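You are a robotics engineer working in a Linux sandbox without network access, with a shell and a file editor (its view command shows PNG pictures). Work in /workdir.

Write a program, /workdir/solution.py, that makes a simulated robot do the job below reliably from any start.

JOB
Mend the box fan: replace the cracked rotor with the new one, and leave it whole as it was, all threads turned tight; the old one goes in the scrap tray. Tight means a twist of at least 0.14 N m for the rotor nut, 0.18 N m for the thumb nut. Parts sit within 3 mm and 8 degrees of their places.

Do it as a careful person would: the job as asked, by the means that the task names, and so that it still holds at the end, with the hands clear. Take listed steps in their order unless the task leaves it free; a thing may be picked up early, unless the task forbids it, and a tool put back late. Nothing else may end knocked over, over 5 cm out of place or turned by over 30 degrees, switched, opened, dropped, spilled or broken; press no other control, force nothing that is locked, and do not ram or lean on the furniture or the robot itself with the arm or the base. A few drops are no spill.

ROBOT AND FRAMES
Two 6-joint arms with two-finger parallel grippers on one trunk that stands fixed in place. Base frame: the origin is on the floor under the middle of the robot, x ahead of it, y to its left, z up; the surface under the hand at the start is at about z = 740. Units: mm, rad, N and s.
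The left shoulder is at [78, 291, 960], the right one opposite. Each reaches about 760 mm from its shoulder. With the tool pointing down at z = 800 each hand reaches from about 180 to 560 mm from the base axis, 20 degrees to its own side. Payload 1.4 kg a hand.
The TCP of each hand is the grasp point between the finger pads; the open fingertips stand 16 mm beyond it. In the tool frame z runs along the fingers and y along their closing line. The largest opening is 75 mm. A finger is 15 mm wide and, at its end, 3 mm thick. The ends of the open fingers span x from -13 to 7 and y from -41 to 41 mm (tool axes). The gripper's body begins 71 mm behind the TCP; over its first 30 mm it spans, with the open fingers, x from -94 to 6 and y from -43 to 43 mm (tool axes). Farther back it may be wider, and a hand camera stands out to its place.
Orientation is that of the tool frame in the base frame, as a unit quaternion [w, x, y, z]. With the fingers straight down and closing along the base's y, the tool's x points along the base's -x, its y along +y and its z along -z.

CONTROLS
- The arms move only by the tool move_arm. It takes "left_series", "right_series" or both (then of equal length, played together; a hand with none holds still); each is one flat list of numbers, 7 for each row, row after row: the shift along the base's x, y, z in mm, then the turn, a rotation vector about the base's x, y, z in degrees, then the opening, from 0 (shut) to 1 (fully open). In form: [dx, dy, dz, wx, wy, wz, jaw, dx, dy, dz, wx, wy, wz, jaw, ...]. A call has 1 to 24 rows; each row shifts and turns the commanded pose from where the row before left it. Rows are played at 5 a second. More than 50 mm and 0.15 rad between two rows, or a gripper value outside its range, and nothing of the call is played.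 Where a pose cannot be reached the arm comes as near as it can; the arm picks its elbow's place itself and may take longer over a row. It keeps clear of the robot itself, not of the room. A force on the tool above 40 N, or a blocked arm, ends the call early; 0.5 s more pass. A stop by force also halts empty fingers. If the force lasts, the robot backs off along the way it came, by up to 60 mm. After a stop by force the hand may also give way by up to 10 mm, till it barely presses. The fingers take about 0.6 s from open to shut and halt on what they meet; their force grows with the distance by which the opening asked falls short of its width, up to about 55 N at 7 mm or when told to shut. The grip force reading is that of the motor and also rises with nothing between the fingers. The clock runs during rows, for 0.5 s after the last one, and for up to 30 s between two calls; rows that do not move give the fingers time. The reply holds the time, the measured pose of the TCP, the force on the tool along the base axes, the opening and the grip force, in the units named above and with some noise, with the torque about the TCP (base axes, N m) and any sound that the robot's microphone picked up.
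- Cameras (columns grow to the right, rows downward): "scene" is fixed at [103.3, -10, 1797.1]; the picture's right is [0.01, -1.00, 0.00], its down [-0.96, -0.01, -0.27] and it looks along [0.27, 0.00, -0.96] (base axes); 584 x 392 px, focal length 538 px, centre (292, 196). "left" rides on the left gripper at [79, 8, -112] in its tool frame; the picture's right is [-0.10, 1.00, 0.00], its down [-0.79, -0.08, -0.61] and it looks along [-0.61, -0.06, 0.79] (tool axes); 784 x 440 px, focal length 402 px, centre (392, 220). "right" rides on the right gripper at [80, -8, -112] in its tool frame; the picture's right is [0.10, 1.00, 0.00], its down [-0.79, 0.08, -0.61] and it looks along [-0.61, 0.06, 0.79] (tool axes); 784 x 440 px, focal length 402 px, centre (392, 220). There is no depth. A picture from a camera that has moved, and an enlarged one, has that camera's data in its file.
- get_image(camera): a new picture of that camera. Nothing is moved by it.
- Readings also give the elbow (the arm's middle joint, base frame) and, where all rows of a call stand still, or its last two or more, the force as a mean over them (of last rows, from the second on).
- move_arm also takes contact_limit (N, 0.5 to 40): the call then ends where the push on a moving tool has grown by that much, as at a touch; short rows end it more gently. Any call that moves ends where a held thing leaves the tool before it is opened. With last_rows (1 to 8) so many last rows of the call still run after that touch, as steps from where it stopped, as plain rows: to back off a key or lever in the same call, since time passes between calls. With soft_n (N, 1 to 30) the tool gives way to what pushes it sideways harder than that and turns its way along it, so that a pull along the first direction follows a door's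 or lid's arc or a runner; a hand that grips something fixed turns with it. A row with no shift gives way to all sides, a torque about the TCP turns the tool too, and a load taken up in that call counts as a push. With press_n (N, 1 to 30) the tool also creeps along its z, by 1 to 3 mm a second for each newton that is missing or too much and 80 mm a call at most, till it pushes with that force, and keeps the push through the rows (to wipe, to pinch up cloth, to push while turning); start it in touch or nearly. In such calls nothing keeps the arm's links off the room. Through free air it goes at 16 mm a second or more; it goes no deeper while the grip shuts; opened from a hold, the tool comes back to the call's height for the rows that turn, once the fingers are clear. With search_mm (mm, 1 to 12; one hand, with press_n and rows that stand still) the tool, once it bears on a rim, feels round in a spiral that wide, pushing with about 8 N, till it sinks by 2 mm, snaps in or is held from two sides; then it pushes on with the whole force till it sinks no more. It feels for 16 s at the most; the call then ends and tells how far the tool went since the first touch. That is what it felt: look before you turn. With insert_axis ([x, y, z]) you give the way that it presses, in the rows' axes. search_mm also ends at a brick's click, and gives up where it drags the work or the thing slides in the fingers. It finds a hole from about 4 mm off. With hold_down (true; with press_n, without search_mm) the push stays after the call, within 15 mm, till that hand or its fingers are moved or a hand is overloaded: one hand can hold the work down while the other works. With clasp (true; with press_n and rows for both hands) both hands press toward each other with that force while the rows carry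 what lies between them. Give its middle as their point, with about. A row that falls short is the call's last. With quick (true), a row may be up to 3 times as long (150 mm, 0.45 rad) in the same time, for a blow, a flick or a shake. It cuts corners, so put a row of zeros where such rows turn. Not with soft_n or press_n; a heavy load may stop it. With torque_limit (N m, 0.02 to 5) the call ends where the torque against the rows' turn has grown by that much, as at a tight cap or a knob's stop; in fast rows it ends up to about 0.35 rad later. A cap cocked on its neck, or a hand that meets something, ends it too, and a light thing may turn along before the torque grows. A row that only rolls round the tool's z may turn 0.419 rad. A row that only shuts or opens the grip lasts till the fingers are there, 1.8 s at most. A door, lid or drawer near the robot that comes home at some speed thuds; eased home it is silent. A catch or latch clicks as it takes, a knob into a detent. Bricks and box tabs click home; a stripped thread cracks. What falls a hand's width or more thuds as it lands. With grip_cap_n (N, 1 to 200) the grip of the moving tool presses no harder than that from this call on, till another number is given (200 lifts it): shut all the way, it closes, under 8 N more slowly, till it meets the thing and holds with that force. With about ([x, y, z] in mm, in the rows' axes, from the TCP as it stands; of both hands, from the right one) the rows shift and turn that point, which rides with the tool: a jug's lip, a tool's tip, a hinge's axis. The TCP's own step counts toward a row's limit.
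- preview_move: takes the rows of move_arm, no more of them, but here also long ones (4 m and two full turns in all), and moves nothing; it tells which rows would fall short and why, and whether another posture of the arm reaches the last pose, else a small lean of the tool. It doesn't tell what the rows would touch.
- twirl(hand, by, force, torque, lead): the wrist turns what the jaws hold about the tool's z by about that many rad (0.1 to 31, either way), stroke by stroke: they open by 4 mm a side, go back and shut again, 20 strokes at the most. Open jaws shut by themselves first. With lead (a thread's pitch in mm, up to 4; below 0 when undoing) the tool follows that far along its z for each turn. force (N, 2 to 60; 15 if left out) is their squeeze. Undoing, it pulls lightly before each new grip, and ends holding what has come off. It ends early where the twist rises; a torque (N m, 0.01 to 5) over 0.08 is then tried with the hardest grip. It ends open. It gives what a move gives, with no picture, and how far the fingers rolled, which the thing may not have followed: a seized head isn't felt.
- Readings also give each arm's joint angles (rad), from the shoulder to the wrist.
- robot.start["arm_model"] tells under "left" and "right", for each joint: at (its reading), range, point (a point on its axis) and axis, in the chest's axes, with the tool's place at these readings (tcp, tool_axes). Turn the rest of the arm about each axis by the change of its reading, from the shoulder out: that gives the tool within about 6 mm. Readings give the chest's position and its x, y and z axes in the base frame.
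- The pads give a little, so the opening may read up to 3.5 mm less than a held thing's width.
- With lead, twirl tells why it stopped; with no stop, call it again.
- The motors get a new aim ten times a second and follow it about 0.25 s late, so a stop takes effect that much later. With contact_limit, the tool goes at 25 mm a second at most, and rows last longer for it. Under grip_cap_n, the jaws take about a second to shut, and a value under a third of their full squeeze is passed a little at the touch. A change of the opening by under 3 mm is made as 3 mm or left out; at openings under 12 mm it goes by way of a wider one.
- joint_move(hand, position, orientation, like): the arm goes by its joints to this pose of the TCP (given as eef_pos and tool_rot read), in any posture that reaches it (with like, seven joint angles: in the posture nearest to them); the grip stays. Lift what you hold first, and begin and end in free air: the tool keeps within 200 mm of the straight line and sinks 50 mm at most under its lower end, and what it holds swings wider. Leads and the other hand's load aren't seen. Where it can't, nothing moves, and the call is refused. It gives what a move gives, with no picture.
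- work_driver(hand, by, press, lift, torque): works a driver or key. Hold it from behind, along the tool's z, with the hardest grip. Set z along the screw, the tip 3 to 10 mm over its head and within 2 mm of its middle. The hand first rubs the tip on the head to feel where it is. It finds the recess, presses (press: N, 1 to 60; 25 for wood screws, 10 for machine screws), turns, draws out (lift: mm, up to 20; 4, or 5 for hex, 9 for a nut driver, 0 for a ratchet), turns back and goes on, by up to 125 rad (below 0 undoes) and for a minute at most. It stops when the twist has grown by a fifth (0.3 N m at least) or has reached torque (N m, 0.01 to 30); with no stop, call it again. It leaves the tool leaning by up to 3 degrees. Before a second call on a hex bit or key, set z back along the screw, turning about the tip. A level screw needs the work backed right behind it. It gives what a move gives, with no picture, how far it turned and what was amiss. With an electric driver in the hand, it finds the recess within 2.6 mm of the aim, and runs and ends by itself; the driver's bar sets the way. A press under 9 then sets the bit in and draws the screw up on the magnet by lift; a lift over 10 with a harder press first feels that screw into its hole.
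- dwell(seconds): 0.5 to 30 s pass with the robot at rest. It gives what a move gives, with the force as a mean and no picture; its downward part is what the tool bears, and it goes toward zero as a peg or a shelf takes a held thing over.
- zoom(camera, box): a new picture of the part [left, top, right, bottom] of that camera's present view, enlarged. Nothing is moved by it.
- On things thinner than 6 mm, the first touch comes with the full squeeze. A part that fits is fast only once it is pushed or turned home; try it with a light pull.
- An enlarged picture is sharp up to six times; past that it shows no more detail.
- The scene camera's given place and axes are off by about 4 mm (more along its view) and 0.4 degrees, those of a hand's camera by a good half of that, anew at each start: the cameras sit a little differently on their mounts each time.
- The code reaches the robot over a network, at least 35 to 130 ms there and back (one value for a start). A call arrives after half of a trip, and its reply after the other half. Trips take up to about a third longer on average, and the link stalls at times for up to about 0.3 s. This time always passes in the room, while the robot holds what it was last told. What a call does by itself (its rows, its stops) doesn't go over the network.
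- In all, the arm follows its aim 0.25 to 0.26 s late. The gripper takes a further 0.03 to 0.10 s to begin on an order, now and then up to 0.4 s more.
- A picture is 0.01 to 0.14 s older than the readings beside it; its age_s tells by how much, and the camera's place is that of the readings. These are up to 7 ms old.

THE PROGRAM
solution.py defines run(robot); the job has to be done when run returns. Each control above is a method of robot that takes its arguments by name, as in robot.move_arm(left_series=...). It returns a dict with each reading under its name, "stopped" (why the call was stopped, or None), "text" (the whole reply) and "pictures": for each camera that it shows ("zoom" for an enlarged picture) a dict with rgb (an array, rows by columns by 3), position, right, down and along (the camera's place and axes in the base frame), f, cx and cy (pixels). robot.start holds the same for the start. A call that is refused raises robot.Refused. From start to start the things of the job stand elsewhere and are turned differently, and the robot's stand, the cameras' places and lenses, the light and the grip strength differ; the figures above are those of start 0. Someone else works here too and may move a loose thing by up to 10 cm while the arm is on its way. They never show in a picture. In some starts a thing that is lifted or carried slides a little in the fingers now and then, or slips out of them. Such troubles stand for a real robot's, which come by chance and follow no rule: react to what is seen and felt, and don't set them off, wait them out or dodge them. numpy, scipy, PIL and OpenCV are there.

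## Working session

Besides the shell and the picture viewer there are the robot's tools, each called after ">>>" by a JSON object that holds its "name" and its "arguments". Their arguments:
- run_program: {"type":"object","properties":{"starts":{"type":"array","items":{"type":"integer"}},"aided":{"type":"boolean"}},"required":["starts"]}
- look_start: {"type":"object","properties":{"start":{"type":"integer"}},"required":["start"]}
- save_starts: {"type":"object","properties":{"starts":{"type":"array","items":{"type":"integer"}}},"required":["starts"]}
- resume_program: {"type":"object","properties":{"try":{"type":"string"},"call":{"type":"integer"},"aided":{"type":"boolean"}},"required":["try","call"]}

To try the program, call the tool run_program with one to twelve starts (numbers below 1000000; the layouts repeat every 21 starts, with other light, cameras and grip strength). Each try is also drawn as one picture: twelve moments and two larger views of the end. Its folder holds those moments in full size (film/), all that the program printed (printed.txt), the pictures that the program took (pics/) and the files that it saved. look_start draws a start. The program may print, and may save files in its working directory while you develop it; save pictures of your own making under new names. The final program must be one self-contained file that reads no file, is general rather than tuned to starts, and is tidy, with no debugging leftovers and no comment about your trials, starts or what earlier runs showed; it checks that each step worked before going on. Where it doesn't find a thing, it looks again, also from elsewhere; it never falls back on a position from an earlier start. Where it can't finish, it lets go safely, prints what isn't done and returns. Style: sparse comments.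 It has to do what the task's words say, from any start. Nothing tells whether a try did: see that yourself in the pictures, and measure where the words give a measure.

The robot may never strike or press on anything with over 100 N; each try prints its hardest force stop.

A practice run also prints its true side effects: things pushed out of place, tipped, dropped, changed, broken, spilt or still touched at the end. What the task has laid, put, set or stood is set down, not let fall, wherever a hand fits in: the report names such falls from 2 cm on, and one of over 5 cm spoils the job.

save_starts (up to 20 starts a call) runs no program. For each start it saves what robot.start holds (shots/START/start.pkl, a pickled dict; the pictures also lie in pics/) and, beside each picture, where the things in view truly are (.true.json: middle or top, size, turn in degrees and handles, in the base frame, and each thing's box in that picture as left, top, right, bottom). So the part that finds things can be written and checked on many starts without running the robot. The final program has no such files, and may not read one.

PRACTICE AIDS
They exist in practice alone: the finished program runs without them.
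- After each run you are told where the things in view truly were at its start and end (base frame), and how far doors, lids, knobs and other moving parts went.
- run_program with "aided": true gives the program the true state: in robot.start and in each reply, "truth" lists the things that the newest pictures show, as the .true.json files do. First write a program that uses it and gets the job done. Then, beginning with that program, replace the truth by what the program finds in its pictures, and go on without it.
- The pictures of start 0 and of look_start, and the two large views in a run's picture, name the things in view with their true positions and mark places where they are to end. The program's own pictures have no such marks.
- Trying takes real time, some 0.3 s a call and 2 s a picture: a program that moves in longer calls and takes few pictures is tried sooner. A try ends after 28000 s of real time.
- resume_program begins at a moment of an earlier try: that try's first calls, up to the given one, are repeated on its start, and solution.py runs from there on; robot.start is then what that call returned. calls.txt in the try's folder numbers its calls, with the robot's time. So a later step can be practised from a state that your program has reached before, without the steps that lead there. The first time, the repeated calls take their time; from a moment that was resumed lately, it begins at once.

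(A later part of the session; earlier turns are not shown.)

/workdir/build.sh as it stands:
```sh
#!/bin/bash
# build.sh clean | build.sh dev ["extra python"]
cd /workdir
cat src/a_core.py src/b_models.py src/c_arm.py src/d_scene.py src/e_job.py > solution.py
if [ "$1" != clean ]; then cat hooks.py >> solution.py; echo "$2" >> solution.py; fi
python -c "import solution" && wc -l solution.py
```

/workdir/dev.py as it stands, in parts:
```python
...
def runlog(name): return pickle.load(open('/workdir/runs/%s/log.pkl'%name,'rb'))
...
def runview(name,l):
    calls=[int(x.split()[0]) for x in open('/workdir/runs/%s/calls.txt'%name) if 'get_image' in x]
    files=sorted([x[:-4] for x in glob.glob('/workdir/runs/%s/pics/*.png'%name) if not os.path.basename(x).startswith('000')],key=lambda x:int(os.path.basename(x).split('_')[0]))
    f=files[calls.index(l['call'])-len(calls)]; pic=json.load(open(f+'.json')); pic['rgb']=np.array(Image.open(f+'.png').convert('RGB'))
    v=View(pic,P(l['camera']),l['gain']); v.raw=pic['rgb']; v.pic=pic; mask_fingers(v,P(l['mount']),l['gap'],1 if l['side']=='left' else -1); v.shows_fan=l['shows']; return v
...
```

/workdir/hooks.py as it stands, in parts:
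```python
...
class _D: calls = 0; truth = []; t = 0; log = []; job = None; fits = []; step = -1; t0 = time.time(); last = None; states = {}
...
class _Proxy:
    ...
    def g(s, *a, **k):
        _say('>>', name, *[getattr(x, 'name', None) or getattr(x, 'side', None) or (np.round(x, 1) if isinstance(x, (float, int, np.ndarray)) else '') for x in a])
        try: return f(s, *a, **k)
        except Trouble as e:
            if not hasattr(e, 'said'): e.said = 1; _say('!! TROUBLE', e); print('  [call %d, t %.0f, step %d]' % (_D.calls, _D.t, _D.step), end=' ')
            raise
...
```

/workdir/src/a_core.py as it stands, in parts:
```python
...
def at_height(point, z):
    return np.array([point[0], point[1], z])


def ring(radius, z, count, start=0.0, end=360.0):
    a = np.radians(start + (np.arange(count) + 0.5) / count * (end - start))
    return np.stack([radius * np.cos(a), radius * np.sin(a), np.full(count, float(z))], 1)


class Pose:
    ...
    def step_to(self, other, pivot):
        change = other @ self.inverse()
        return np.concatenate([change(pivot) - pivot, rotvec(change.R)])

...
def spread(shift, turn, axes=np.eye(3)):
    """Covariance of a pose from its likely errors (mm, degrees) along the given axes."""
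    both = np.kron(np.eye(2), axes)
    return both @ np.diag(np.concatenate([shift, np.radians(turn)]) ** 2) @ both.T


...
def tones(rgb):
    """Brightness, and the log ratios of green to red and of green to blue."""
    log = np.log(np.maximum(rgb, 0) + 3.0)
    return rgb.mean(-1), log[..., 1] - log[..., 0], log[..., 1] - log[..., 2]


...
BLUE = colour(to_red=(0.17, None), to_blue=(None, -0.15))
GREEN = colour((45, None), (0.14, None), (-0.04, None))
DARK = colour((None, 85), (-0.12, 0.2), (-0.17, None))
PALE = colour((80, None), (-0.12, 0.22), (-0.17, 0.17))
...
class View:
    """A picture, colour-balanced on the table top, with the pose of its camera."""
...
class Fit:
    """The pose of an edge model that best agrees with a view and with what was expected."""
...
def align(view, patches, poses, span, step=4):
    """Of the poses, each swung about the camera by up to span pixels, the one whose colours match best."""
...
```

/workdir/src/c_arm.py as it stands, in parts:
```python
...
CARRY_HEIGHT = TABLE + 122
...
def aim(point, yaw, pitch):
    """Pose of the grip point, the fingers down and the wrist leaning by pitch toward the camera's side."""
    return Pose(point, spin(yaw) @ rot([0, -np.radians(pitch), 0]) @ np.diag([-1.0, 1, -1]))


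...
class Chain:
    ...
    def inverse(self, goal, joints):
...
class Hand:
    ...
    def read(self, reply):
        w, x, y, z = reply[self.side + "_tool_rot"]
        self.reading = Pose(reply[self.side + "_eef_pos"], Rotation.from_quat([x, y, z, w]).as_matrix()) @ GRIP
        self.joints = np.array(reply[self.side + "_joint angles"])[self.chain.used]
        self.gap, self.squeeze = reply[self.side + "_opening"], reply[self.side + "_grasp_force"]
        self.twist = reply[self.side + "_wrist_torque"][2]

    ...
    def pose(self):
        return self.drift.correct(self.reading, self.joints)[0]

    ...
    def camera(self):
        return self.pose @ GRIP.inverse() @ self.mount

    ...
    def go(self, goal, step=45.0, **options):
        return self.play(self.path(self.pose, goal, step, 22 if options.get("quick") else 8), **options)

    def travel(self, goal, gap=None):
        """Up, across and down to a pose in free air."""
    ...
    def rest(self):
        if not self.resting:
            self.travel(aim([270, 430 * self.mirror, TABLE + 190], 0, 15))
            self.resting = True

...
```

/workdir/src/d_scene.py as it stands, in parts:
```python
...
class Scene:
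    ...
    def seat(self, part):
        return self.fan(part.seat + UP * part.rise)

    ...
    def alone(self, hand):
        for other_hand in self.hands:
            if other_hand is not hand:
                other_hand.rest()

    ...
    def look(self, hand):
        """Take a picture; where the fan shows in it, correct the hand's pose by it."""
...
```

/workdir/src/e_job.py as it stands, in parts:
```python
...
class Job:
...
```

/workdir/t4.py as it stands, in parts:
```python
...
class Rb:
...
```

View /workdir/view/a.png

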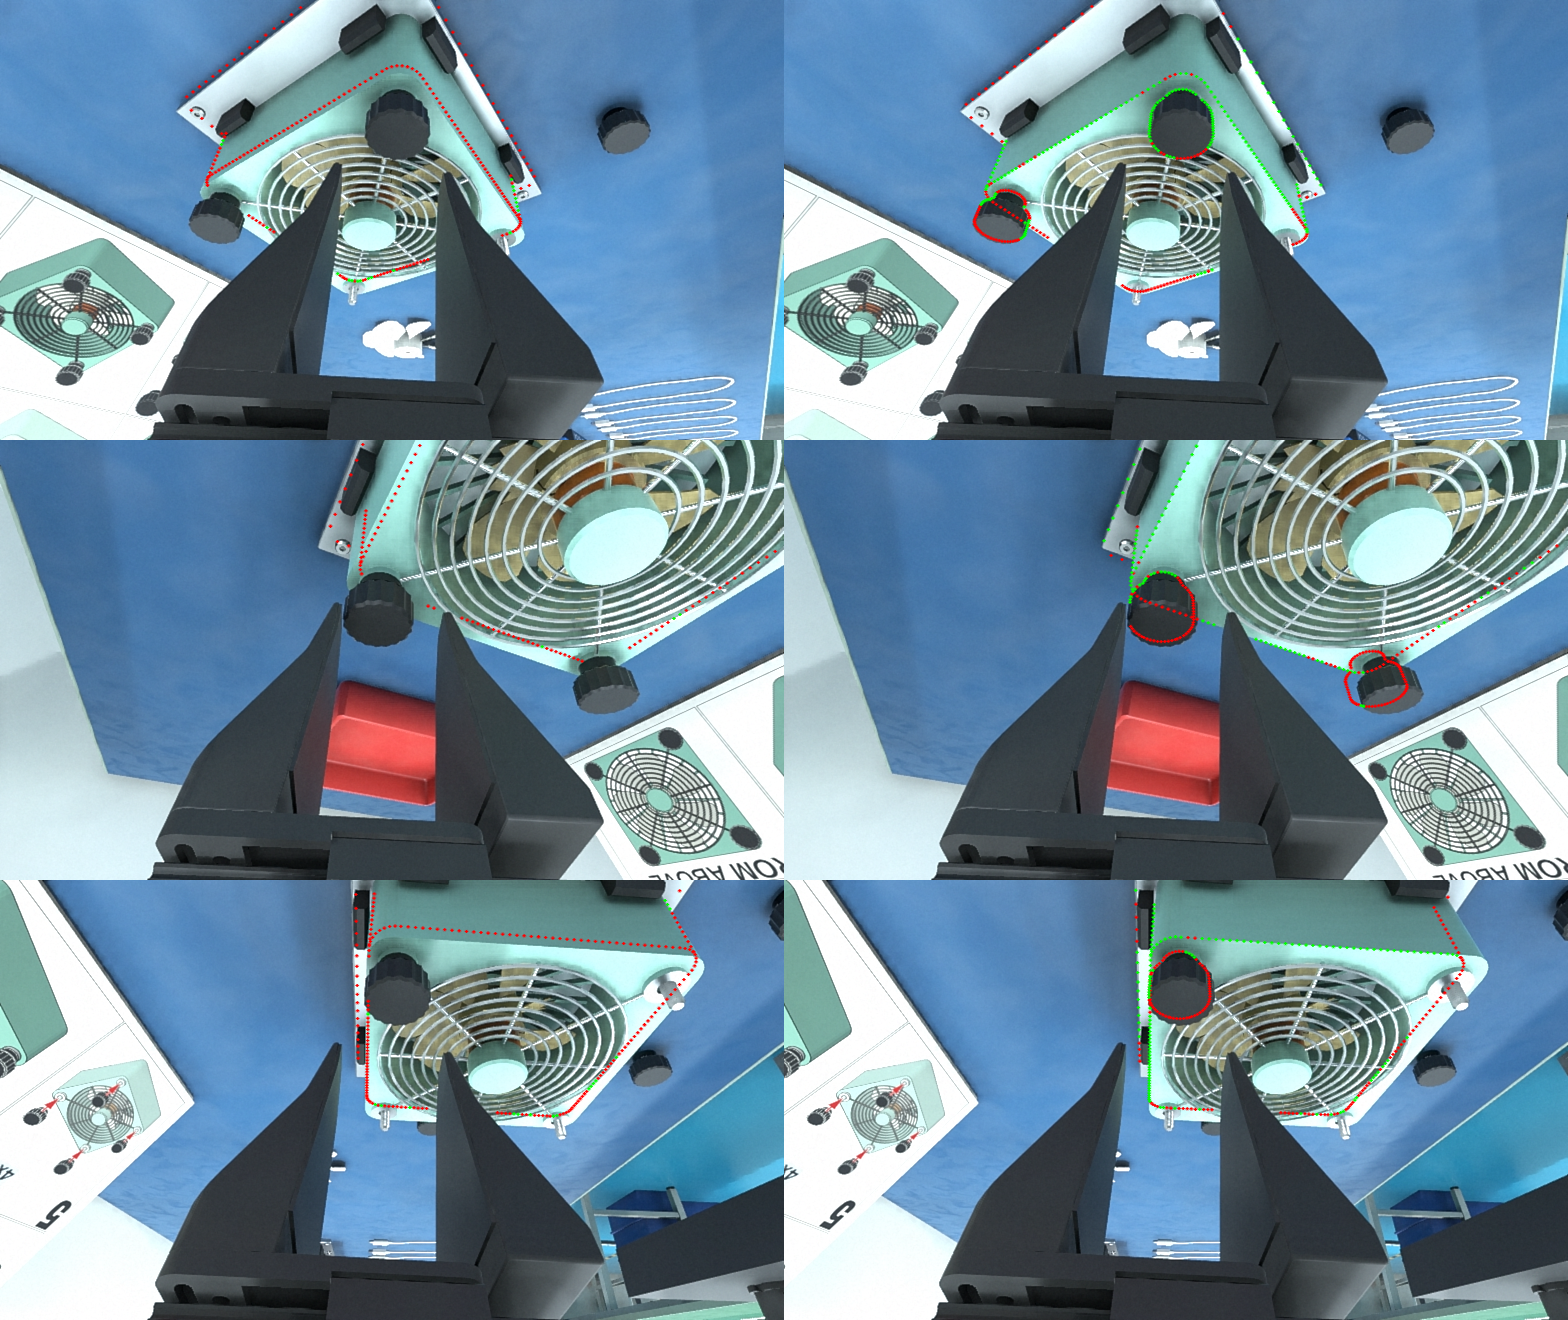

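```bash
cd /workdir; python - <<'E'
from t4 import *
L={l['call']:l for l in runlog('024_start32')}
v=runview('024_start32',L[282]); print(v.gain)
for name,(x,y) in dict(top=(640,100),top2=(385,190),top3=(530,225),side=(520,30),knob=(497,195),plate=(358,150),table=(250,100),leaf=(30,260),nut=(400,110)).items():
    p=v.rgb[y-1:y+2,x-1:x+2].mean((0,1)); print(name,v.raw[y,x],p.round(),np.round(tones(p),2),'G %.2f P %.2f B %.2f D %.2f'%(GREEN(p),PALE(p),BLUE(p),DARK(p)))
G=[]
for n in range(40):
    r=Rb(n)
    for c in ('left','right','scene'):
        v=View(r.start['pictures'][c],Pose()); G.append((v.gain.mean().round(2),n,c,v.gain.round(2)))
G.sort(key=lambda g:g[0]); print(*G[:10],*G[-6:],sep='\n')
E
```

```text
[0.76 0.71 0.7 ]
top [188 255 248] [141. 180. 174.] [165.13   0.24   0.03] G 0.92 P 0.35 B 0.00 D 0.00
top2 [ 87 120 108] [64. 84. 75.] [74.57  0.26  0.11] G 0.97 P 0.06 B 0.00 D 0.08
top3 [160 180 180] [90. 99. 96.] [94.78  0.09  0.03] G 0.14 P 0.88 B 0.00 D 0.19
side [ 95 141 139] [ 73. 101.  98.] [90.58  0.31  0.03] G 0.93 P 0.03 B 0.00 D 0.01
knob [214 255 255] [163. 181. 179.] [174.63   0.11   0.01] G 0.20 P 0.98 B 0.00 D 0.00
plate [ 5 12 17] [28. 32. 35.] [31.71  0.13 -0.08] G 0.01 P 0.00 B 0.01 D 0.91
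table [ 85 134 186] [ 65.  96. 131.] [97.17  0.38 -0.3 ] G 0.00 P 0.00 B 1.00 D 0.00
leaf [255 255 255] [193. 181. 179.] [184.4   -0.06   0.01] G 0.00 P 0.89 B 0.00 D 0.00
nut [67 73 77] [51. 53. 55.] [52.9   0.04 -0.04] G 0.01 P 0.02 B 0.00 D 0.98
(np.float64(0.65), 30, 'left', array([0.67, 0.64, 0.63]))
(np.float64(0.71), 31, 'left', array([0.71, 0.71, 0.71]))
(np.float64(0.75), 32, 'right', array([0.76, 0.75, 0.73]))
(np.float64(0.76), 6, 'left', array([0.73, 0.75, 0.8 ]))
(np.float64(0.77), 23, 'left', array([0.74, 0.77, 0.8 ]))
(np.float64(0.78), 26, 'left', array([0.75, 0.79, 0.81]))
(np.float64(0.81), 1, 'left', array([0.76, 0.82, 0.86]))
(np.float64(0.81), 34, 'left', array([0.82, 0.8 , 0.8 ]))
(np.float64(0.82), 34, 'scene', array([0.87, 0.81, 0.78]))
(np.float64(0.83), 3, 'right', array([0.81, 0.84, 0.83]))
(np.float64(1.33), 7, 'scene', array([1.43, 1.3 , 1.27]))
(np.float64(1.36), 4, 'left', array([1.4 , 1.35, 1.34]))
(np.float64(1.41), 37, 'right', array([1.41, 1.43, 1.4 ]))
(np.float64(1.46), 0, 'scene', array([1.23, 1.51, 1.63]))
(np.float64(1.46), 36, 'scene', array([1.35, 1.47, 1.56]))
(np.float64(1.53), 29, 'right', array([1.62, 1.54, 1.43]))
```

```bash
cd /workdir; cat > exp1.py <<'E'
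RESUME=("024_start25",23)
def _wide(S,h,tag):
    v=h.look(); before=h.pose; best=None
    for st in [S.fan,None]+[S.fan+v.camera.R@s for s in ring(8,0,6)]:
        f=Fit(v,S.fan_model,S.fan,spread([15]*3,[4]*3),before.t,st or align(v,fan_patches,[S.fan],80),reaches=(12,8,5,3,2,2))
        if best is None or f.good>best.good: best=f
        if best.share>0.76: break
    seen=S.fan@best.pose.inverse()@before; d=h.reading.step_to(seen,seen.t)
    print(tag,'t %.1f'%_D.t,best.good,best.visible,np.round(h.joints*100).astype(int),d[:3],np.degrees(d[3:]))
def _run0(robot):
    J=Job(robot); S=J.scene; h=J.hands[0]; S.alone(h); p=at_height(S.seat(S.thumb_nuts[0]),CARRY_HEIGHT)
    for rep in range(2):
        h.travel(aim(p,-93,25),35); _wide(S,h,'arr')
        for w in (0.5,1,3):
            h.read(robot.dwell(seconds=w)); _wide(S,h,'dwell')
        for dz,dy in ((-5,0),(5,0),(0,20),(0,40),(0,20),(0,0)):
            h.go(aim(p+[-dy*.8,dy*.6,dz],-93,25)); _wide(S,h,'mv %d %d'%(dz,dy))
        h.rest()
    h.travel(aim(p,-60,25),35); _wide(S,h,'arr60')
    h.read(robot.dwell(seconds=3)); _wide(S,h,'dwell')
    h.go(aim(p,-93,25)); _wide(S,h,'slow')
    h.read(robot.dwell(seconds=3)); _wide(S,h,'dwell')
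E
./build.sh dev "$(cat exp1.py)"
```

```text
1657 solution.py
```

>>> {"name": "resume_program", "arguments": {"try": "024_start25", "call": 23}}

```text
start 25: the program ran to its end; ended at 71 s after 51 calls; force stops 0; side effects: none; picture: runs/025_start25/film.png
truly, at the start (base frame, mm): new rotor middle [509.0, 155.0, 751.0], turned 42.0 degrees; wire guard middle [458.0, -40.0, 807.0], turned -90.0 degrees; rotor nut middle [458.0, -40.0, 792.0], turned -90.0 degrees; thumb nut middle [401.0, 17.0, 813.0], turned -90.0 degrees; thumb nut middle [515.0, 17.0, 813.0], turned -90.0 degrees; thumb nut middle [401.0, -97.0, 813.0], turned -90.0 degrees; thumb nut middle [515.0, -97.0, 813.0], turned -90.0 degrees; cracked rotor middle [458.0, -40.0, 773.0], turned -90.0 degrees; scrap tray top [518.0, -340.0, 744.0], turned -90.0 degrees; box fan case middle [458.0, -40.0, 781.0], turned -90.0 degrees; scrap tray middle [518.0, -340.0, 757.0], turned -90.0 degrees
truly, at the end (base frame, mm): new rotor middle [509.0, 155.0, 751.0], turned 42.0 degrees; wire guard middle [458.0, -40.0, 807.0], turned -90.0 degrees; rotor nut middle [458.0, -40.0, 792.0], turned -90.0 degrees; thumb nut middle [401.0, 17.0, 813.0], turned -90.0 degrees; thumb nut middle [515.0, 17.0, 813.0], turned -90.0 degrees; thumb nut middle [401.0, -97.0, 813.0], turned -90.0 degrees; thumb nut middle [515.0, -97.0, 813.0], turned -90.0 degrees; cracked rotor middle [458.0, -40.0, 773.0], turned -90.0 degrees; scrap tray top [518.0, -340.0, 744.0], turned -90.0 degrees; box fan case middle [458.0, -40.0, 781.0], turned -90.0 degrees; box fan leaflet middle [767.0, -50.0, 873.0], turned -96.0 degrees; scrap tray middle [518.0, -340.0, 757.0], turned -90.0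 degrees
arr t 24.8 178 223 [  51   96   83  106  120 -106] [-3.8  0.9 -6. ] [ 1.4  3.1 -0.3]
dwell t 26.0 179 223 [  51   96   83  106  120 -106] [-3.8  0.8 -5.9] [ 1.4  3.1 -0.3]
dwell t 27.7 176 223 [  51   96   83  106  120 -106] [-3.8  0.8 -5.9] [ 1.4  3.1 -0.3]
dwell t 31.4 179 223 [  51   96   83  106  120 -106] [-3.7  0.9 -6. ] [ 1.4  3.2 -0.3]
mv -5 0 t 32.3 173 215 [  51   96   87  104  120 -106] [-3.1  1.9 -6.4] [ 1.5  3.2 -0.2]
mv 5 0 t 33.2 182 222 [  51   96   83  107  120 -106] [-2.6  2.3 -5.7] [ 1.4  3.1 -0.2]
mv 0 20 t 34.1 141 190 [  51   85  104   97  120 -106] [-3.6  0.2 -5.9] [ 1.4  3.3 -0.4]
mv 0 40 t 35.3 146 183 [  50   75  122   90  120 -107] [-3.5 -0.1 -6. ] [ 1.5  3.3 -0.4]
mv 0 20 t 36.1 138 192 [  51   84  106   96  120 -106] [-1.6  2.4 -5.2] [ 1.4  3.2 -0.2]
mv 0 0 t 37.3 181 222 [  51   95   87  104  120 -106] [-2.2  2.8 -5.4] [ 1.3  3.1 -0.1]
arr t 43.0 177 219 [  51   96   84  106  120 -107] [-5.   2.5 -8.1] [ 1.7  3.6 -0.3]
dwell t 44.2 178 222 [  51   96   84  106  120 -107] [-3.3  1.2 -5.7] [ 1.4  3.1 -0.2]
dwell t 45.9 180 222 [  51   96   84  106  120 -107] [-3.3  1.2 -5.7] [ 1.4  3.1 -0.3]
dwell t 49.6 182 222 [  51   96   84  106  120 -107] [-3.3  1.2 -5.8] [ 1.4  3.2 -0.3]
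mv -5 0 t 50.5 175 218 [  51   96   87  104  120 -107] [-2.7  2.9 -6.2] [ 1.4  3.2 -0. ]
mv 5 0 t 51.5 181 223 [  51   96   83  108  120 -107] [-2.6  2.6 -6.5] [ 1.5  3.2 -0.2]
mv 0 20 t 52.4 140 192 [  50   85  104   98  120 -107] [-3.7  0.2 -6.3] [ 1.5  3.3 -0.4]
mv 0 40 t 53.6 143 184 [  50   75  122   90  120 -107] [-3.4 -0.2 -6.1] [ 1.5  3.3 -0.4]
mv 0 20 t 54.5 140 190 [  51   85  104   97  120 -107] [-1.5  2.2 -5. ] [ 1.4  3.1 -0.1]
mv 0 0 t 55.6 184 223 [  51   97   83  107  120 -107] [-2.   2.6 -5.5] [ 1.3  3.1 -0.1]
arr60 t 61.5 113 148 [ 55  82 112  74 139 -45] [-3.3  1.  -7.5] [ 1.8  3.2 -0.6]
dwell t 65.5 115 147 [ 55  82 112  74 139 -45] [-3.2  1.2 -7.4] [ 1.8  3.2 -0.6]
slow t 67.2 166 218 [  51   96   85  106  120 -106] [-3.8  0.7 -5.3] [ 1.4  3.1 -0.3]
dwell t 70.8 164 218 [  51   96   85  106  120 -106] [-3.8  0.7 -5.4] [ 1.4  3.1 -0.2]
calls 74 t 70.8 real 48
```

>>> {"name": "save_starts", "arguments": {"starts": [40,41,42,43,44,45,46,47,48,49,50,51,52,53,54,55,56,57,58,59]}}

```text
shots/40: start.pkl, pics/000_scene.true.json, pics/000_right.true.json, pics/000_left.true.json
shots/41: start.pkl, pics/000_scene.true.json, pics/000_right.true.json, pics/000_left.true.json
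shots/42: start.pkl, pics/000_scene.true.json, pics/000_right.true.json, pics/000_left.true.json
shots/43: start.pkl, pics/000_scene.true.json, pics/000_right.true.json, pics/000_left.true.json
shots/44: start.pkl, pics/000_scene.true.json, pics/000_right.true.json, pics/000_left.true.json
shots/45: start.pkl, pics/000_scene.true.json, pics/000_right.true.json, pics/000_left.true.json
shots/46: start.pkl, pics/000_scene.true.json, pics/000_right.true.json, pics/000_left.true.json
shots/47: start.pkl, pics/000_scene.true.json, pics/000_right.true.json, pics/000_left.true.json
shots/48: start.pkl, pics/000_scene.true.json, pics/000_right.true.json, pics/000_left.true.json
shots/49: start.pkl, pics/000_scene.true.json, pics/000_right.true.json, pics/000_left.true.json
shots/50: start.pkl, pics/000_scene.true.json, pics/000_right.true.json, pics/000_left.true.json
shots/51: start.pkl, pics/000_scene.true.json, pics/000_right.true.json, pics/000_left.true.json
shots/52: start.pkl, pics/000_scene.true.json, pics/000_right.true.json, pics/000_left.true.json
shots/53: start.pkl, pics/000_scene.true.json, pics/000_right.true.json, pics/000_left.true.json
shots/54: start.pkl, pics/000_scene.true.json, pics/000_right.true.json, pics/000_left.true.json
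shots/55: start.pkl, pics/000_scene.true.json, pics/000_right.true.json, pics/000_left.true.json
shots/56: start.pkl, pics/000_scene.true.json, pics/000_right.true.json, pics/000_left.true.json
shots/57: start.pkl, pics/000_scene.true.json, pics/000_right.true.json, pics/000_left.true.json
shots/58: start.pkl, pics/000_scene.true.json, pics/000_right.true.json, pics/000_left.true.json
shots/59: start.pkl, pics/000_scene.true.json, pics/000_right.true.json, pics/000_left.true.json
```

```bash
cd /workdir
cat > tr.sh <<'E'
#!/bin/bash
# tr.sh run a b [grep -v pattern]
awk -v a=$2 -v b=$3 '$1>=a&&$1<=b' /workdir/runs/$1/trace.txt | grep -vE "${4:-NOTHING}" | sed -e "s/'quick': True/q/" -e "s/'contact_limit'/cl/" -e 's/ Tz [-0-9.]*//' -e 's/ (\(left\|right\) hand)//' -e 's/  */ /g' | cut -c1-${W:-170}
E
chmod +x tr.sh; ./tr.sh 024_start33 244 336 "look. . at.*True [0-9]*/[0-9]* innov"
```

```text
 244 540.5 look l at [ 0.5 -0.2 72.3] yaw -31 True 212/236 innov [ 0.2 -0. 0.2] [-0. -0. 0.1]
 244 540.5 inspect True 36/38 hold [-0.1 0. 0.4] [-0.1 -0. ] rotor nut at [ 0.4 -0.1 62.3] yaw -5.0 tilt 0.1 | est-true [-0.6 -0.1 -0.2] yaw -79.0 tilt 0
 244 540.5 >> park left
 245 541.8 mv l 2 [-0.4 0.2 48.8 0.2 0.3 -0.2] jaw 22 F [-0.2 -0.2 -2.3] gap 26.0 50.6 
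 246 544.1 mv l 8 [-116.1 -117.6 -56.9 0.4 -0.8 -45.2] jaw 22 {'quick': False} F [-0.6 3. 1.9] gap 26.0 50.9 
 247 544.1 look l at [-113.4 -116.3 65.3] yaw -77 True 56/57 innov [-0.8 1.5 -0.4] [ 0.1 0. -0.2]
 247 544.1 inspect True 38/38 hold [-0.4 -0. 0.7] [-0.5 -0.2] rotor nut at [-113.5 -116. 55.5] yaw -50.2 tilt 0.6 | est-true [-1.5 2. 1. ] yaw -124.0 tilt 1
 247 544.1 >> set_down left [267.5 -15. 740. ] -76.6
 248 545.2 mv l 1 [ 0.6 -1.8 -43.4 0.4 0.2 0.1] jaw 22 F [-2.7 2.9 2.1] gap 26.0 50.5 
 249 545.2 look l at [-112.8 -117.9 22.1] yaw -77 True 44/50 innov [-0. 0.3 -0.2] [0.1 0. 0. ]
 249 545.2 inspect True 37/37 hold [-0.8 -0. 1.2] [-0.4 -0. ] rotor nut at [-113. -117.2 12.8] yaw -50.1 tilt 0.4 | est-true [-2. 2.9 1.3] yaw -124.0 tilt 1
 250 547.4 mv l 8 [ -0. -0.7 -23. 0.4 0.1 -0.1] jaw 22 {cl: 10.0} F [ 1.1 -2. 2.4] gap 26.0 50.7 ["stopped in row 7: the force on the tool changed by as much as was asked
 251 548.6 mv l 2 [0. 0. 0. 0. 0. 0.] jaw 44 F [-0.6 0.7 1.3] gap 44.1 0.0 
 251 548.6 let go rotor nut [-113.5 -117. 1. ]
 251 548.6 ==== step 7 scrap cracked rotor real 601
 251 548.6 >> scrap cracked rotor
 251 548.6 >> pick cracked rotor right 15 53.1
 252 550.2 mv l 3 [ -0.5 1. 111.2 0.2 0.2 0.1] jaw 44 F [-0.3 1.2 -3. ] gap 44.1 0.0 
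 253 552.9 mv l 10 [ 43. 452.2 67.6 0.4 -0.9 77. ] jaw 44 {q} F [-2.9 -2.9 -2.6] gap 44.1 0.1 
 254 556.6 mv r 14 [156.8 536.8 -70. 0.8 -0.9 53. ] jaw 45 {q} F [-4.9 -7. -0.6] gap 44.9 0.0 
 255 556.6 look r at [ 0.9 -1.9 118. ] yaw 52 True 187/205 innov [ 2. -3. -3.8] [-0.3 0.1 -0.8]
 256 557.8 mv r 2 [ -1.6 2.1 -52.6 0.5 -0.1 0.9] jaw 45 F [1.4 1.6 1.6] gap 44.9 0.0 
 257 557.8 look r at [ 0.2 -0.9 66.1] yaw 53 True 214/230 innov [ 0.5 -1.4 -0.5] [-0.2 -0.1 -0.3]
 258 559.1 mv r 5 [ -0.4 1.4 -21.6 0.2 0.1 0.3] jaw 45 {cl: 10.0} F [0.8 1.3 0. ] gap 44.9 0.0 ["stopped in row 2: the force on the tool changed by as much as was asked; 
 258 559.1 !! TROUBLE the fingers did not get round the cracked rotor
 258 559.1 >> recover
 259 559.9 mv l 1 [0. 0. 0. 0. 0. 0.] jaw 44 F [-0.9 0.5 0. ] gap 44.1 0.0 
 260 561.3 mv l 2 [ 0.2 0.2 -0.2 0.2 0.1 -0. ] jaw 54 F [ 0.3 -0.2 -0.6] gap 54.0 0.0 
 261 562.1 mv r 1 [0. 0. 0. 0. 0. 0.] jaw 45 F [0.5 2.2 0.4] gap 44.9 0.0 
 262 563.4 mv r 2 [0.4 0.7 1.1 0.1 0. 0. ] jaw 55 F [ 0.3 1.5 -0.2] gap 55.0 0.0 
 263 564.4 mv r 2 [ 0.1 1. 58. 0.4 0.2 0.2] jaw 55 F [-0.6 -1.5 -1.7] gap 55.0 0.0 
 263 564.4 >> scrap cracked rotor
 263 564.4 >> pick cracked rotor right 15 53.1
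 264 565.6 mv l 1 [-0.3 -0.2 0.6 -0.4 -0.3 0. ] jaw 54 {q} F [-1.2 -0.9 -3.4] gap 54.0 0.0 
 265 566.9 mv r 2 [-0.5 -1.1 -0. -0.1 -0.1 -0. ] jaw 45 {q} F [ 3.5 5. -0.2] gap 44.9 0.1 
 266 566.9 look r at [ -1.1 1.8 121.5] yaw 53 True 178/199 innov [-0.9 0.3 -1.2] [-0.1 0.1 0.1]
 267 568.3 mv r 2 [ 1. -1.1 -55.9 -0.1 -0.2 -0.2] jaw 45 F [-5.2 -8. 0.6] gap 44.9 0.1 
 268 568.3 look r at [-0.9 0.9 69. ] yaw 53 True 216/230 innov [-0.3 0.1 0.6] [-0. -0.1 0. ]
 269 569.4 mv r 1 [ 0.7 -0.6 -2.4 -0.2 0. -0.2] jaw 45 F [-0.5 0.5 1.1] gap 44.9 0.1 
 270 571.0 mv r 5 [ 0.1 0.1 -22.1 -0. 0. -0. ] jaw 45 {cl: 10.0} F [-0.5 -0.7 2.3] gap 44.9 0.1 
 271 571.0 look r at [-0.4 1.3 44.6] yaw 53 True 201/227 innov [-0.9 0.6 -0.2] [-0. 0. 0.1]
 272 572.1 mv r 1 [ 0.6 -1.1 -0.5 -0.1 0.1 -0.2] jaw 45 F [0.6 2.2 0.5] gap 44.9 0.0 
 273 573.7 mv r 2 [0. 0. 0. 0. 0. 0.] jaw 30 F [0.4 1.2 0.8] gap 34.4 56.2 
 273 573.7 >> draw_off right
 274 574.7 mv r 2 [-0.3 -0.6 4.9 0.2 -0. 0.1] jaw 30 {cl: 15.0} F [ 2.5 3.6 -1.6] gap 34.4 55.7 
 275 574.7 look r at [-0.2 -0.8 45.7] yaw 53 True 201/217 innov [ 0.3 -0.1 -0.9] [-0.1 0.1 0.1]
 276 577.2 mv r 8 [-0.5 -0.2 34.7 0.1 -0. -0.1] jaw 30 {cl: 15.0} F [ 0.1 2.8 -2. ] gap 34.4 56.2 
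 277 577.2 look r at [-0.6 -1.3 79. ] yaw 53 True 196/216 innov [-0.6 -0.3 -0.4] [-0.1 0.1 0. ]
 277 577.2 inspect True 18/190 16/188 115/196 hold [0.9 0.1 1.6] [0.4 0. ] cracked rotor at [-0.2 -0.7 58.9] yaw 7.0 tilt 0.4 | est-true [-0.2 0.4 -0.1] yaw -87.0 tilt 0
 278 578.9 mv r 1 [ 0. -1. 39.5 -0.2 0.1 0.1] jaw 30 F [ 3.7 5.7 -0.2] gap 34.4 56.2 
 279 581.1 mv r 7 [ -2.7 -316.6 8.1 -7.8 13. -36.8] jaw 30 {'quick': False} F [-4.9 -1.6 -1.3] gap 34.4 56.1 
 280 581.1 look r at [ -5.4 -314.1 132.8] yaw 16 True 115/122 innov [-0.3 -0.4 -0.2] [-0. -0. 0.]
 280 581.1 inspect True 116/195 hold [1. 0.2 1.8] [15.2 0.2] cracked rotor at [ -10.1 -314.9 113.7] yaw -30.9 tilt 15.4 | est-true [-1.3 1.7 1.3] yaw -124.0 tilt 15
 280 581.1 locate True 27/96 76/100 scrap tray at [ 58.4 -299.6 -0.2] yaw -0.3 tilt 0.3 | est-true [-1.5 0.4 0.3] yaw -90.0 tilt 0
 281 582.7 mv r 3 [ 60.9 14.1 -49.7 3.2 -15. 0.3] jaw 30 {'quick': False} F [0. 0.3 2.1] gap 34.4 55.4 
 282 582.7 look r at [ 57.4 -299.5 84.5] yaw 17 False 13/21 innov [ 0.1 -0. 0. ] [-0. 0. 0.]
 282 582.7 inspect True 127/195 hold [0.5 0.2 2. ] [-0. -0.1] cracked rotor at [ 57.8 -299.1 64.8] yaw -29.4 tilt 0.1 | est-true [-0.2 0.9 1.8] yaw -124.0 tilt 0
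 282 582.7 >> set_down right [ 454. -181.3 743.8] 16.8
 283 584.1 mv r 2 [ 0.3 -0.2 -48.3 -0. 0. 0. ] jaw 30 F [-2.9 -0.2 1.7] gap 34.4 56.3 
 284 584.1 look r at [ 58.4 -300.2 35.5] yaw 17 False 0/7 innov [ 0.1 -0. 0. ] [-0. -0. 0.]
 284 584.1 inspect True 134/196 hold [0.6 0.2 1.9] [ 0. -0.1] cracked rotor at [ 59. -299.8 15.6] yaw -29.5 tilt 0.1 | est-true [-0. 1.2 0.6] yaw -124.0 tilt 0
 285 586.4 mv r 8 [ -0.5 0.3 -21.7 -0.1 -0. 0. ] jaw 30 {cl: 10.0} F [1.7 1.1 1.6] gap 34.4 55.7 ["stopped in row 7: the force on the tool changed by as much as was asked
 286 587.7 mv r 2 [0. 0. 0. 0. 0. 0.] jaw 52 F [0.2 0.1 2. ] gap 52.5 0.1 
 286 587.7 let go cracked rotor [ 59. -300.5 5.1]
 287 588.9 mv r 3 [ 0.1 0.2 96.8 0. 0. 0. ] jaw 52 F [-2.7 -0.1 -1.5] gap 52.5 0.2 
 288 590.0 mv r 2 [-66.2 -13.1 12.4 -3.1 14.9 0.1] jaw 52 {q} F [-3.5 -1.2 -1. ] gap 52.5 0.1 
 289 590.0 look r at [ -10.1 -316.5 134.9] yaw 17 True 119/130 innov [-0.3 -1.5 -0.6] [-0.1 0. -0.2]
 289 590.0 locate True 22/123 86/124 scrap tray at [ 58.1 -299.7 -0.4] yaw -0.4 tilt 0.3 | est-true [-1.8 0.4 0.1] yaw -90.0 tilt 0
 289 590.0 locate True 182/235 182/235 cracked rotor at [ 56. -302.9 5.6] yaw -28.8 tilt 0.2 | est-true [-2.9 0.1 1.6] yaw -123.0 tilt 0
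 289 590.0 ==== step 8 put_on new rotor real 639
 289 590.0 >> put_on new rotor
 289 590.0 >> pick new rotor left 15 6.8
 290 592.6 mv r 6 [-141.9 -219.7 53.6 0.6 -14. -17. ] jaw 52 {q} F [4. 0. 0.9] gap 52.5 0.1 ['the right forearm leant on something, up to 5 N']
 291 594.8 mv l 7 [ 83.3 -106.1 -117.5 -1.7 -0.4 6.6] jaw 58 {q} F [-1. 0.5 1.4] gap 58.0 0.2 
 292 594.8 look l at [ 9.1 221.1 75.1] yaw 7 True 88/95 innov [ 0.5 -1.8 1.3] [-0.2 -0.3 0.2]
 292 594.8 locate True 188/206 13/211 new rotor at [ 6.6 240.1 2.1] yaw 4.0 tilt 0.3 | est-true [ 4.6 -5. 2.1] yaw 115.0 tilt 0
 293 595.9 mv l 1 [ -2.4 19.1 -28.1 0.2 0.2 -0. ] jaw 58 F [-0.6 0.3 1.9] gap 58.0 0.1 
 294 595.9 look l at [ 6.6 241.3 46.5] yaw 7 True 48/51 innov [-0.5 0.2 0.2] [-0. -0. 0.1]
 294 595.9 locate True 8/217 127/164 43/163 new rotor at [-17.7 305.4 2. ] yaw 3.3 tilt 0.3 | est-true [2.3 0.3 2. ] yaw 115.0 tilt 0
 294 595.9 !! TROUBLE the new rotor is not where it was
 294 595.9 >> recover
 295 597.3 mv l 1 [0. 0. 0. 0. 0. 0.] jaw 58 F [-0.4 0. 2.1] gap 58.0 0.0 
 296 598.5 mv l 2 [ 0.4 1.2 0.5 0.1 -0.1 0.3] jaw 68 F [-0.2 0.4 0.2] gap 68.0 0.0 
 297 599.6 mv l 2 [ 0.1 0.8 75.6 0.1 0.2 0.1] jaw 68 F [ 0.3 -0.5 -2.7] gap 68.0 0.1 
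 298 600.4 mv r 1 [0. 0. 0. 0. 0. 0.] jaw 52 F [ 0.9 0.6 -0.5] gap 52.5 0.1 
 299 601.6 mv r 2 [-0.5 0.1 -0.4 0. 0.1 -0.2] jaw 62 F [ 0.5 1. -0.3] gap 62.6 0.0 
 299 601.6 >> put_on new rotor
 299 601.6 >> pick new rotor left 15 23.4
 300 602.7 mv r 1 [ 0.8 -0.3 0.8 -0. -0.3 0.2] jaw 62 {q} F [-1.2 2.3 -0.9] gap 62.6 0.0 ['the right forearm leant on something, up to 5 N']
 301 604.6 mv l 5 [-24. 64.2 -48.3 -0.3 -0. 16.1] jaw 58 {q} F [0.5 1.7 2.8] gap 58.0 0.0 ['the right forearm leant on something, up to 5 N']
 302 604.6 look l at [-17.5 306. 74.5] yaw 23 False 0/0 innov [-0.2 -0.1 -0. ] [0. 0. 0.]
 302 604.6 locate True 180/211 180/211 new rotor at [-17.9 306.1 2.5] yaw 3.0 tilt 0.3 | est-true [2.1 1.1 2.5] yaw 115.0 tilt 0
 303 605.8 mv l 1 [ -0.1 0.5 -27.5 -0.1 -0.1 0.1] jaw 58 F [-0.2 -0.3 2. ] gap 58.0 0.1 
 304 605.8 look l at [-17.8 307.1 46.6] yaw 23 False 0/0 innov [-0.1 -0. 0. ] [ 0. -0. 0.]
 304 605.8 locate True 170/214 170/214 new rotor at [-19.3 306.7 2.4] yaw 3.4 tilt 0.2 | est-true [0.7 1.6 2.4] yaw 115.0 tilt 0
 305 606.9 mv l 1 [-1.4 -0.2 -0.4 0.1 0. -0.1] jaw 58 F [ 0.6 0.2 -0.6] gap 58.0 0.2 
 306 607.7 mv l 1 [ 0.7 0.4 0.7 0.1 -0.1 -0.1] jaw 58 F [ 1. 0.8 -1.6] gap 58.0 0.0 
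 307 609.4 mv l 5 [ 0.1 0. -21.8 0. -0. 0. ] jaw 58 {cl: 10.0} F [-0.5 -0.3 1.2] gap 58.0 0.0 
 308 609.4 look l at [-18.8 305.9 24.4] yaw 24 False 0/0 innov [-0.1 -0. -0. ] [0. 0. 0.]
 308 609.4 locate True 142/208 143/208 new rotor at [-19.3 306. 1.9] yaw 3.3 tilt 0.3 | est-true [0.7 0.9 1.9] yaw 115.0 tilt 0
 309 611.5 mv l 2 [0. 0. 0. 0. 0. 0.] jaw 30 F [ 0. 0.2 -0.3] gap 34.4 57.1 
 310 612.3 mv l 1 [ 0.6 -0.8 24.9 -0.1 0.1 0.2] jaw 30 F [-2.3 -0.3 -0.2] gap 34.4 56.1 
 311 612.3 look l at [-19.2 304.6 48.4] yaw 24 False 0/0 innov [-0.1 -0. 0. ] [ 0. -0. 0.]
 311 612.3 inspect True 128/186 hold [-0.2 0.1 -0.3] [ 0.1 -0.3] new rotor at [-19.5 304.7 26.3] yaw 3.2 tilt 0.4 | est-true [1.5 0.7 2.3] yaw 115.0 tilt 0
 311 612.3 >> insert left
 312 613.6 mv l 2 [-0.2 -1.2 72.9 -0.2 0.3 -0. ] jaw 30 F [ 0. 0.2 -3.4] gap 34.4 56.1 
 313 615.7 mv l 7 [ 16.3 -311.2 0.3 -0.4 -0.1 -55.1] jaw 30 {'quick': False} F [-4.1 3.5 -0.2] gap 34.4 56.3 ['the right forearm leant on something, up to 4 N']
 314 615.7 look l at [ 0.2 -0.1 121.7] yaw -31 True 114/126 innov [-1.1 0.5 -0.4] [ 0.1 0.1 -0.5]
 314 615.7 inspect True 109/186 hold [-0.3 0.2 -0.2] [-0.3 -0.3] new rotor at [ 0.2 0.2 99.7] yaw -51.7 tilt 0.4 | est-true [0.2 0.2 0.7] yaw 60.0 tilt 1
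 315 616.8 mv l 1 [ 0.4 -0.4 -39.7 -0.2 0.2 0.3] jaw 30 F [-1.8 0. 2. ] gap 34.4 56.5 ['the right forearm leant on something, up to 4 N']
 316 616.8 look l at [ 1.1 -0.9 82.7] yaw -31 True 193/216 innov [-0.1 -0.4 -0. ] [ 0.1 -0. -0.1]
 316 616.8 inspect True 113/186 hold [-0.2 0.1 -0.3] [ 0. -0.1] new rotor at [ 1. -0.7 60.7] yaw -51.7 tilt 0.1 | est-true [-0. 0.3 0.7] yaw 60.0 tilt 0
 317 617.9 mv l 1 [-0.7 0.7 -0.4 -0.1 0. 0. ] jaw 30 F [ 0.2 -0.4 0.9] gap 34.4 56.2 
 318 618.7 mv l 1 [ 0.6 0. 0.7 -0.2 -0.1 -0.1] jaw 30 F [-1.8 0.2 -0.5] gap 34.4 55.9 
 319 618.7 look l at [ 0.5 0.1 81.9] yaw -31 True 210/223 innov [ 0.2 0. -0.1] [ 0. 0. -0.]
 319 618.7 inspect True 116/186 hold [-0.2 0.1 -0.2] [ 0.2 -0.1] new rotor at [ 0.4 0.5 59.8] yaw -51.6 tilt 0.2 | est-true [-0.6 0.4 0.8] yaw 60.0 tilt 0
 320 619.8 mv l 1 [-0.4 -0.3 0.2 -0.2 -0.1 -0.1] jaw 30 F [ 1.3 -1.4 -1. ] gap 34.4 56.2 
 321 619.8 look l at [ 0.2 0.3 81.7] yaw -31 True 210/223 innov [ 0.1 0.5 -0.3] [0.1 0.1 0. ]
 321 619.8 inspect True 121/186 hold [-0.2 0.2 -0.3] [ 0.2 -0.1] new rotor at [ 0.1 0.7 59.6] yaw -51.5 tilt 0.2 | est-true [0.1 0.6 0.6] yaw 60.0 tilt 0
 322 620.9 mv l 1 [-0.2 -0.5 0.5 -0.2 -0.1 -0.1] jaw 30 F [ 2.1 -2.6 -0.8] gap 34.4 56.3 
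 323 620.9 look l at [-0.1 0.2 81.8] yaw -31 True 201/222 innov [ 0. 0.6 -0. ] [0. 0. 0.1]
 323 620.9 inspect True 117/186 hold [-0.1 0.1 -0.4] [ 0.1 -0. ] new rotor at [-0.1 0.5 59.6] yaw -51.7 tilt 0.1 | est-true [-0.1 0.4 0.6] yaw 60.0 tilt 0
 324 624.2 mv l 10 [ -0.3 -0.4 -40. -0. -0. -0.1] jaw 30 {cl: 10.0} F [ 1.4 -1.7 1.8] gap 34.4 56.7 ["stopped in row 10: the force on the tool changed by as much as was a
 325 624.2 look l at [ 0.2 0. 44.8] yaw -31 True 193/229 innov [ 0.1 -0.7 0.3] [-0. -0. -0.1]
 325 624.2 inspect True 109/186 hold [-0.2 0.1 -0.2] [-0.1 -0.1] new rotor at [ 0.2 0.3 22.8] yaw -51.9 tilt 0.2 | est-true [0.1 0.3 0.8] yaw 60.0 tilt 0
 326 626.1 mv l 2 [0. 0. 0. 0. 0. 0.] jaw 45 F [-1.6 0.7 0.3] gap 45.4 0.0 
 326 626.1 let go new rotor [ 0. 0. 22.]
 326 626.1 ==== step 9 put_on rotor nut real 675
 326 626.1 >> put_on rotor nut
 326 626.1 >> pick rotor nut right 15 54.1
 327 627.4 mv l 2 [-0.7 -0.5 77. -0. 0.1 -0.2] jaw 45 F [ 2.4 -2. -1.8] gap 45.4 0.1 
 328 629.6 mv l 8 [-73.2 334. 67.3 2.1 -0.3 31.8] jaw 45 {q} F [-2.2 -3. -3.3] gap 45.4 0.1 
 329 631.3 mv r 13 [ 36.4 418.4 -126. 1. -1. 54.6] jaw 50 {q} F [ 0.7 -0.9 1.6] gap 50.4 0.0 ["right hand out of reach, approached as far as the arm can: row 4 (row 4: th
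 329 631.3 !! TROUBLE a pose is out of reach
 329 631.3 >> recover
 330 632.2 mv l 1 [0. 0. 0. 0. 0. 0.] jaw 45 F [-1.6 -0.9 -0.5] gap 45.4 0.0 
 331 633.4 mv l 2 [-0.5 0.9 0.5 -0.1 -0. -0. ] jaw 55 F [-1. 0. 0.1] gap 55.4 0.0 
 332 634.2 mv r 1 [0. 0. 0. 0. 0. 0.] jaw 50 F [2.3 0. 0. ] gap 50.4 0.1 
 333 635.5 mv r 2 [-0.1 0.1 -0.1 0. -0. 0. ] jaw 60 F [0.3 0. 0.1] gap 60.5 0.0 
 333 635.5 >> put_on rotor nut
 333 635.5 >> pick rotor nut right 15 54.1
 334 636.5 mv l 1 [ 1.2 -1. -0.6 0.2 0.1 0.2] jaw 55 {q} F [0.1 1.6 1.2] gap 55.4 0.0 
 335 638.0 mv r 10 [ 26.4 305. -107.3 0.7 -1.2 39.7] jaw 50 {q} F [ 0.8 -1.6 0.7] gap 50.4 0.1 ["right hand out of reach, approached as far as the arm can: row 2 (row 2: 
 335 638.0 !! TROUBLE a pose is out of reach
 335 638.0 >> recover
 336 638.8 mv l 1 [0. 0. 0. 0. 0. 0.] jaw 55 F [0. 1.2 0.8] gap 55.4 0.1 
```

```bash
cd /workdir; grep -hE "out of reach," runs/024_start33/trace.txt | cut -c100-700 | head -3; grep -hoE "the [a-z]* [a-z ]* (leant|struck|hit|bumped|rammed)[^']*" runs/024_*/trace.txt | sort | uniq -c; grep -lE "leant" runs/02[34]_*/trace.txt; grep -E "leant" runs/024_*/trace.txt | cut -c1-120 | head -30
```

```text
0.9  1.6] Tz 0.03 gap 50.4 0.0 ["right hand out of reach, approached as far as the arm can: row 4 (row 4: the arm would meet the robot's body; short by 13.0 mm and 0.035 rad)"]
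1.6  0.7] Tz 0.01 gap 50.4 0.1 ["right hand out of reach, approached as far as the arm can: row 2 (row 2: the arm would meet the robot's body; short by 45.0 mm and 0.105 rad)"]
0.6  0.2] Tz 0.02 gap 50.4 0.1 ["right hand out of reach, approached as far as the arm can: row 2 (row 2: the arm would meet the robot's body; short by 45.0 mm and 0.105 rad)"]
      1 the right forearm leant on something, up to 10 N
      1 the right forearm leant on something, up to 13 N
      1 the right forearm leant on something, up to 14 N
      1 the right forearm leant on something, up to 15 N
      2 the right forearm leant on something, up to 16 N
      2 the right forearm leant on something, up to 17 N
      2 the right forearm leant on something, up to 4 N
     11 the right forearm leant on something, up to 5 N
     27 the right forearm leant on something, up to 6 N
     13 the right forearm leant on something, up to 7 N
      7 the right forearm leant on something, up to 8 N
runs/023_start1/trace.txt
runs/024_start22/trace.txt
runs/024_start33/trace.txt
runs/024_start22/trace.txt:  24   22.9    mv r 5 [-129.  -193.3  -26.3    4.5  -13.6  -34.2] jaw 75 {'quick': True} F [4
runs/024_start22/trace.txt:  25   25.8    mv l 10 [ 263.4 -267.3  -68.     1.6    0.1  -92.6] jaw 35 {'quick': True} F [
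runs/024_start22/trace.txt:  27   26.7    mv l 1 [  2.2  -0.8 -24.7  -0.4   0.1  -0.1] jaw 35 {'quick': True} F [-7.5  1
runs/024_start22/trace.txt:  28   29.2    mv l 9 [ -4.2  -7.3  -0.6  -8.1   0.9 180.5] jaw 35 {'quick': True} F [-6.7  1
runs/024_start22/trace.txt:  30   32.0    mv l 10 [   5.7    5.2    0.1    9.5   -1.2 -211.6] jaw 35 {'quick': True} F [
runs/024_start22/trace.txt:  32   32.9    mv l 1 [-1.8  0.3  0.1 -0.1  0.1  0.1] jaw 35  F [ 5.  -1.3  0.6] Tz 0.02 gap 
runs/024_start22/trace.txt:  33   34.4    mv l 4 [  0.2  -0.1 -20.   -0.   -0.    0. ] jaw 35 {'contact_limit': 10.0} F 
runs/024_start22/trace.txt:  34   40.1    mv l 23 [-0.   0.   0.6 -0.   0.  -0. ] jaw 35 {'quick': True} F [ 4.5 -2.1 -0
runs/024_start22/trace.txt:  35   45.8    mv l 23 [-0.3  0.1  0.6  0.1  0.1 -0.1] jaw 35 {'quick': True} F [-8.2  2.4  0
runs/024_start22/trace.txt:  36   51.5    mv l 23 [ 0.3  0.1  0.6 -0.  -0.  -0. ] jaw 35 {'quick': True} F [ 2.7 -0.4 -0
runs/024_start22/trace.txt:  38   57.2    mv l 23 [ 0.2  1.   0.3 -0.   0.1  0.1] jaw 35 {'quick': True} F [-5.   1.1  1
runs/024_start22/trace.txt:  39   63.0    mv l 23 [-0.2 -0.1  0.2 -0.1  0.   0. ] jaw 35 {'quick': True} F [ 6.4 -3.2  0
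runs/024_start22/trace.txt:  40   69.0    mv l 23 [-0.1 -0.1  0.5 -0.  -0.  -0. ] jaw 35 {'quick': True} F [-1.2  1.2  0
runs/024_start22/trace.txt:  42   74.8    mv l 23 [ 0.5 -0.1  0.6 -0.  -0.   0.2] jaw 35 {'quick': True} F [ 7.8 -1.9 -0
runs/024_start22/trace.txt:  43   80.5    mv l 23 [-0.3  0.3  0.3  0.  -0.  -0.1] jaw 35 {'quick': True} F [-1.5  0.3  0
runs/024_start22/trace.txt:  44   86.2    mv l 23 [-0.  -0.1  0.5 -0.1 -0.  -0.1] jaw 35 {'quick': True} F [ 4.2 -2.1  0
runs/024_start22/trace.txt:  46   92.1    mv l 23 [ 0.4  0.2  0.6  0.   0.  -0.1] jaw 35 {'quick': True} F [ 6.  -2.4 -0
runs/024_start22/trace.txt:  47   97.8    mv l 23 [-0.5  0.2  0.1  0.   0.   0. ] jaw 35 {'quick': True} F [-8.3  2.2 -1
runs/024_start22/trace.txt:  48  103.5    mv l 23 [ 0.3 -0.  -0.1 -0.  -0.   0.1] jaw 35 {'quick': True} F [-7.6  1.8  0
runs/024_start22/trace.txt:  50  104.8    mv l 2 [-1.5  1.8  0.1 -1.2  0.3 30.9] jaw 35 {'quick': True} F [-0.7  0.7 -1.
runs/024_start22/trace.txt:  52  105.8    mv l 1 [ 1.7 -0.2  1.4 -0.1 -0.4  0.3] jaw 35  F [-6.7  2.2 -0.4] Tz -0.06 gap
runs/024_start22/trace.txt:  53  107.0    mv l 2 [0. 0. 0. 0. 0. 0.] jaw 20  F [-0.5  0.1  0.1] Tz -0.01 gap 23.9 30.9 [
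runs/024_start22/trace.txt:  54  108.0    mv l 2 [-0.1  0.1  5.7  0.1  0.  -0.1] jaw 20 {'contact_limit': 15.0} F [-0.2 
runs/024_start22/trace.txt:  56  109.2    mv l 2 [-0.   0.2  6.1  0.  -0.  -0. ] jaw 20 {'contact_limit': 15.0} F [ 1.  
runs/024_start22/trace.txt:  58  110.2    mv l 1 [ 0.3 -0.1 27.8 -0.1  0.1  0. ] jaw 20  F [ 3.3 -1.2 -1. ] Tz 0.05 gap 
runs/024_start22/trace.txt:  59  113.5    mv l 13 [-33.1  96.8 -54.3  -2.8   0.5  86.5] jaw 20 {'quick': False} F [-3.6 
runs/024_start22/trace.txt:  61  114.8    mv l 2 [  0.4   1.5 -44.9   0.2   0.3   0.1] jaw 20  F [-1.4 -0.4  1.2] Tz 0.0
runs/024_start22/trace.txt:  63  117.2    mv l 7 [  1.   -1.1 -18.2  -0.    0.1   0. ] jaw 20 {'contact_limit': 10.0} F 
runs/024_start33/trace.txt:   6    3.8    mv r 9 [ -43.8 -382.6  -42.6   -1.8  -15.6   -2.8] jaw 75 {'quick': True} F [ 
runs/024_start33/trace.txt:   7    5.3    mv l 4 [  26.1 -125.7  -71.4   -0.7    5.9  -14.9] jaw 75 {'quick': True} F [-
```

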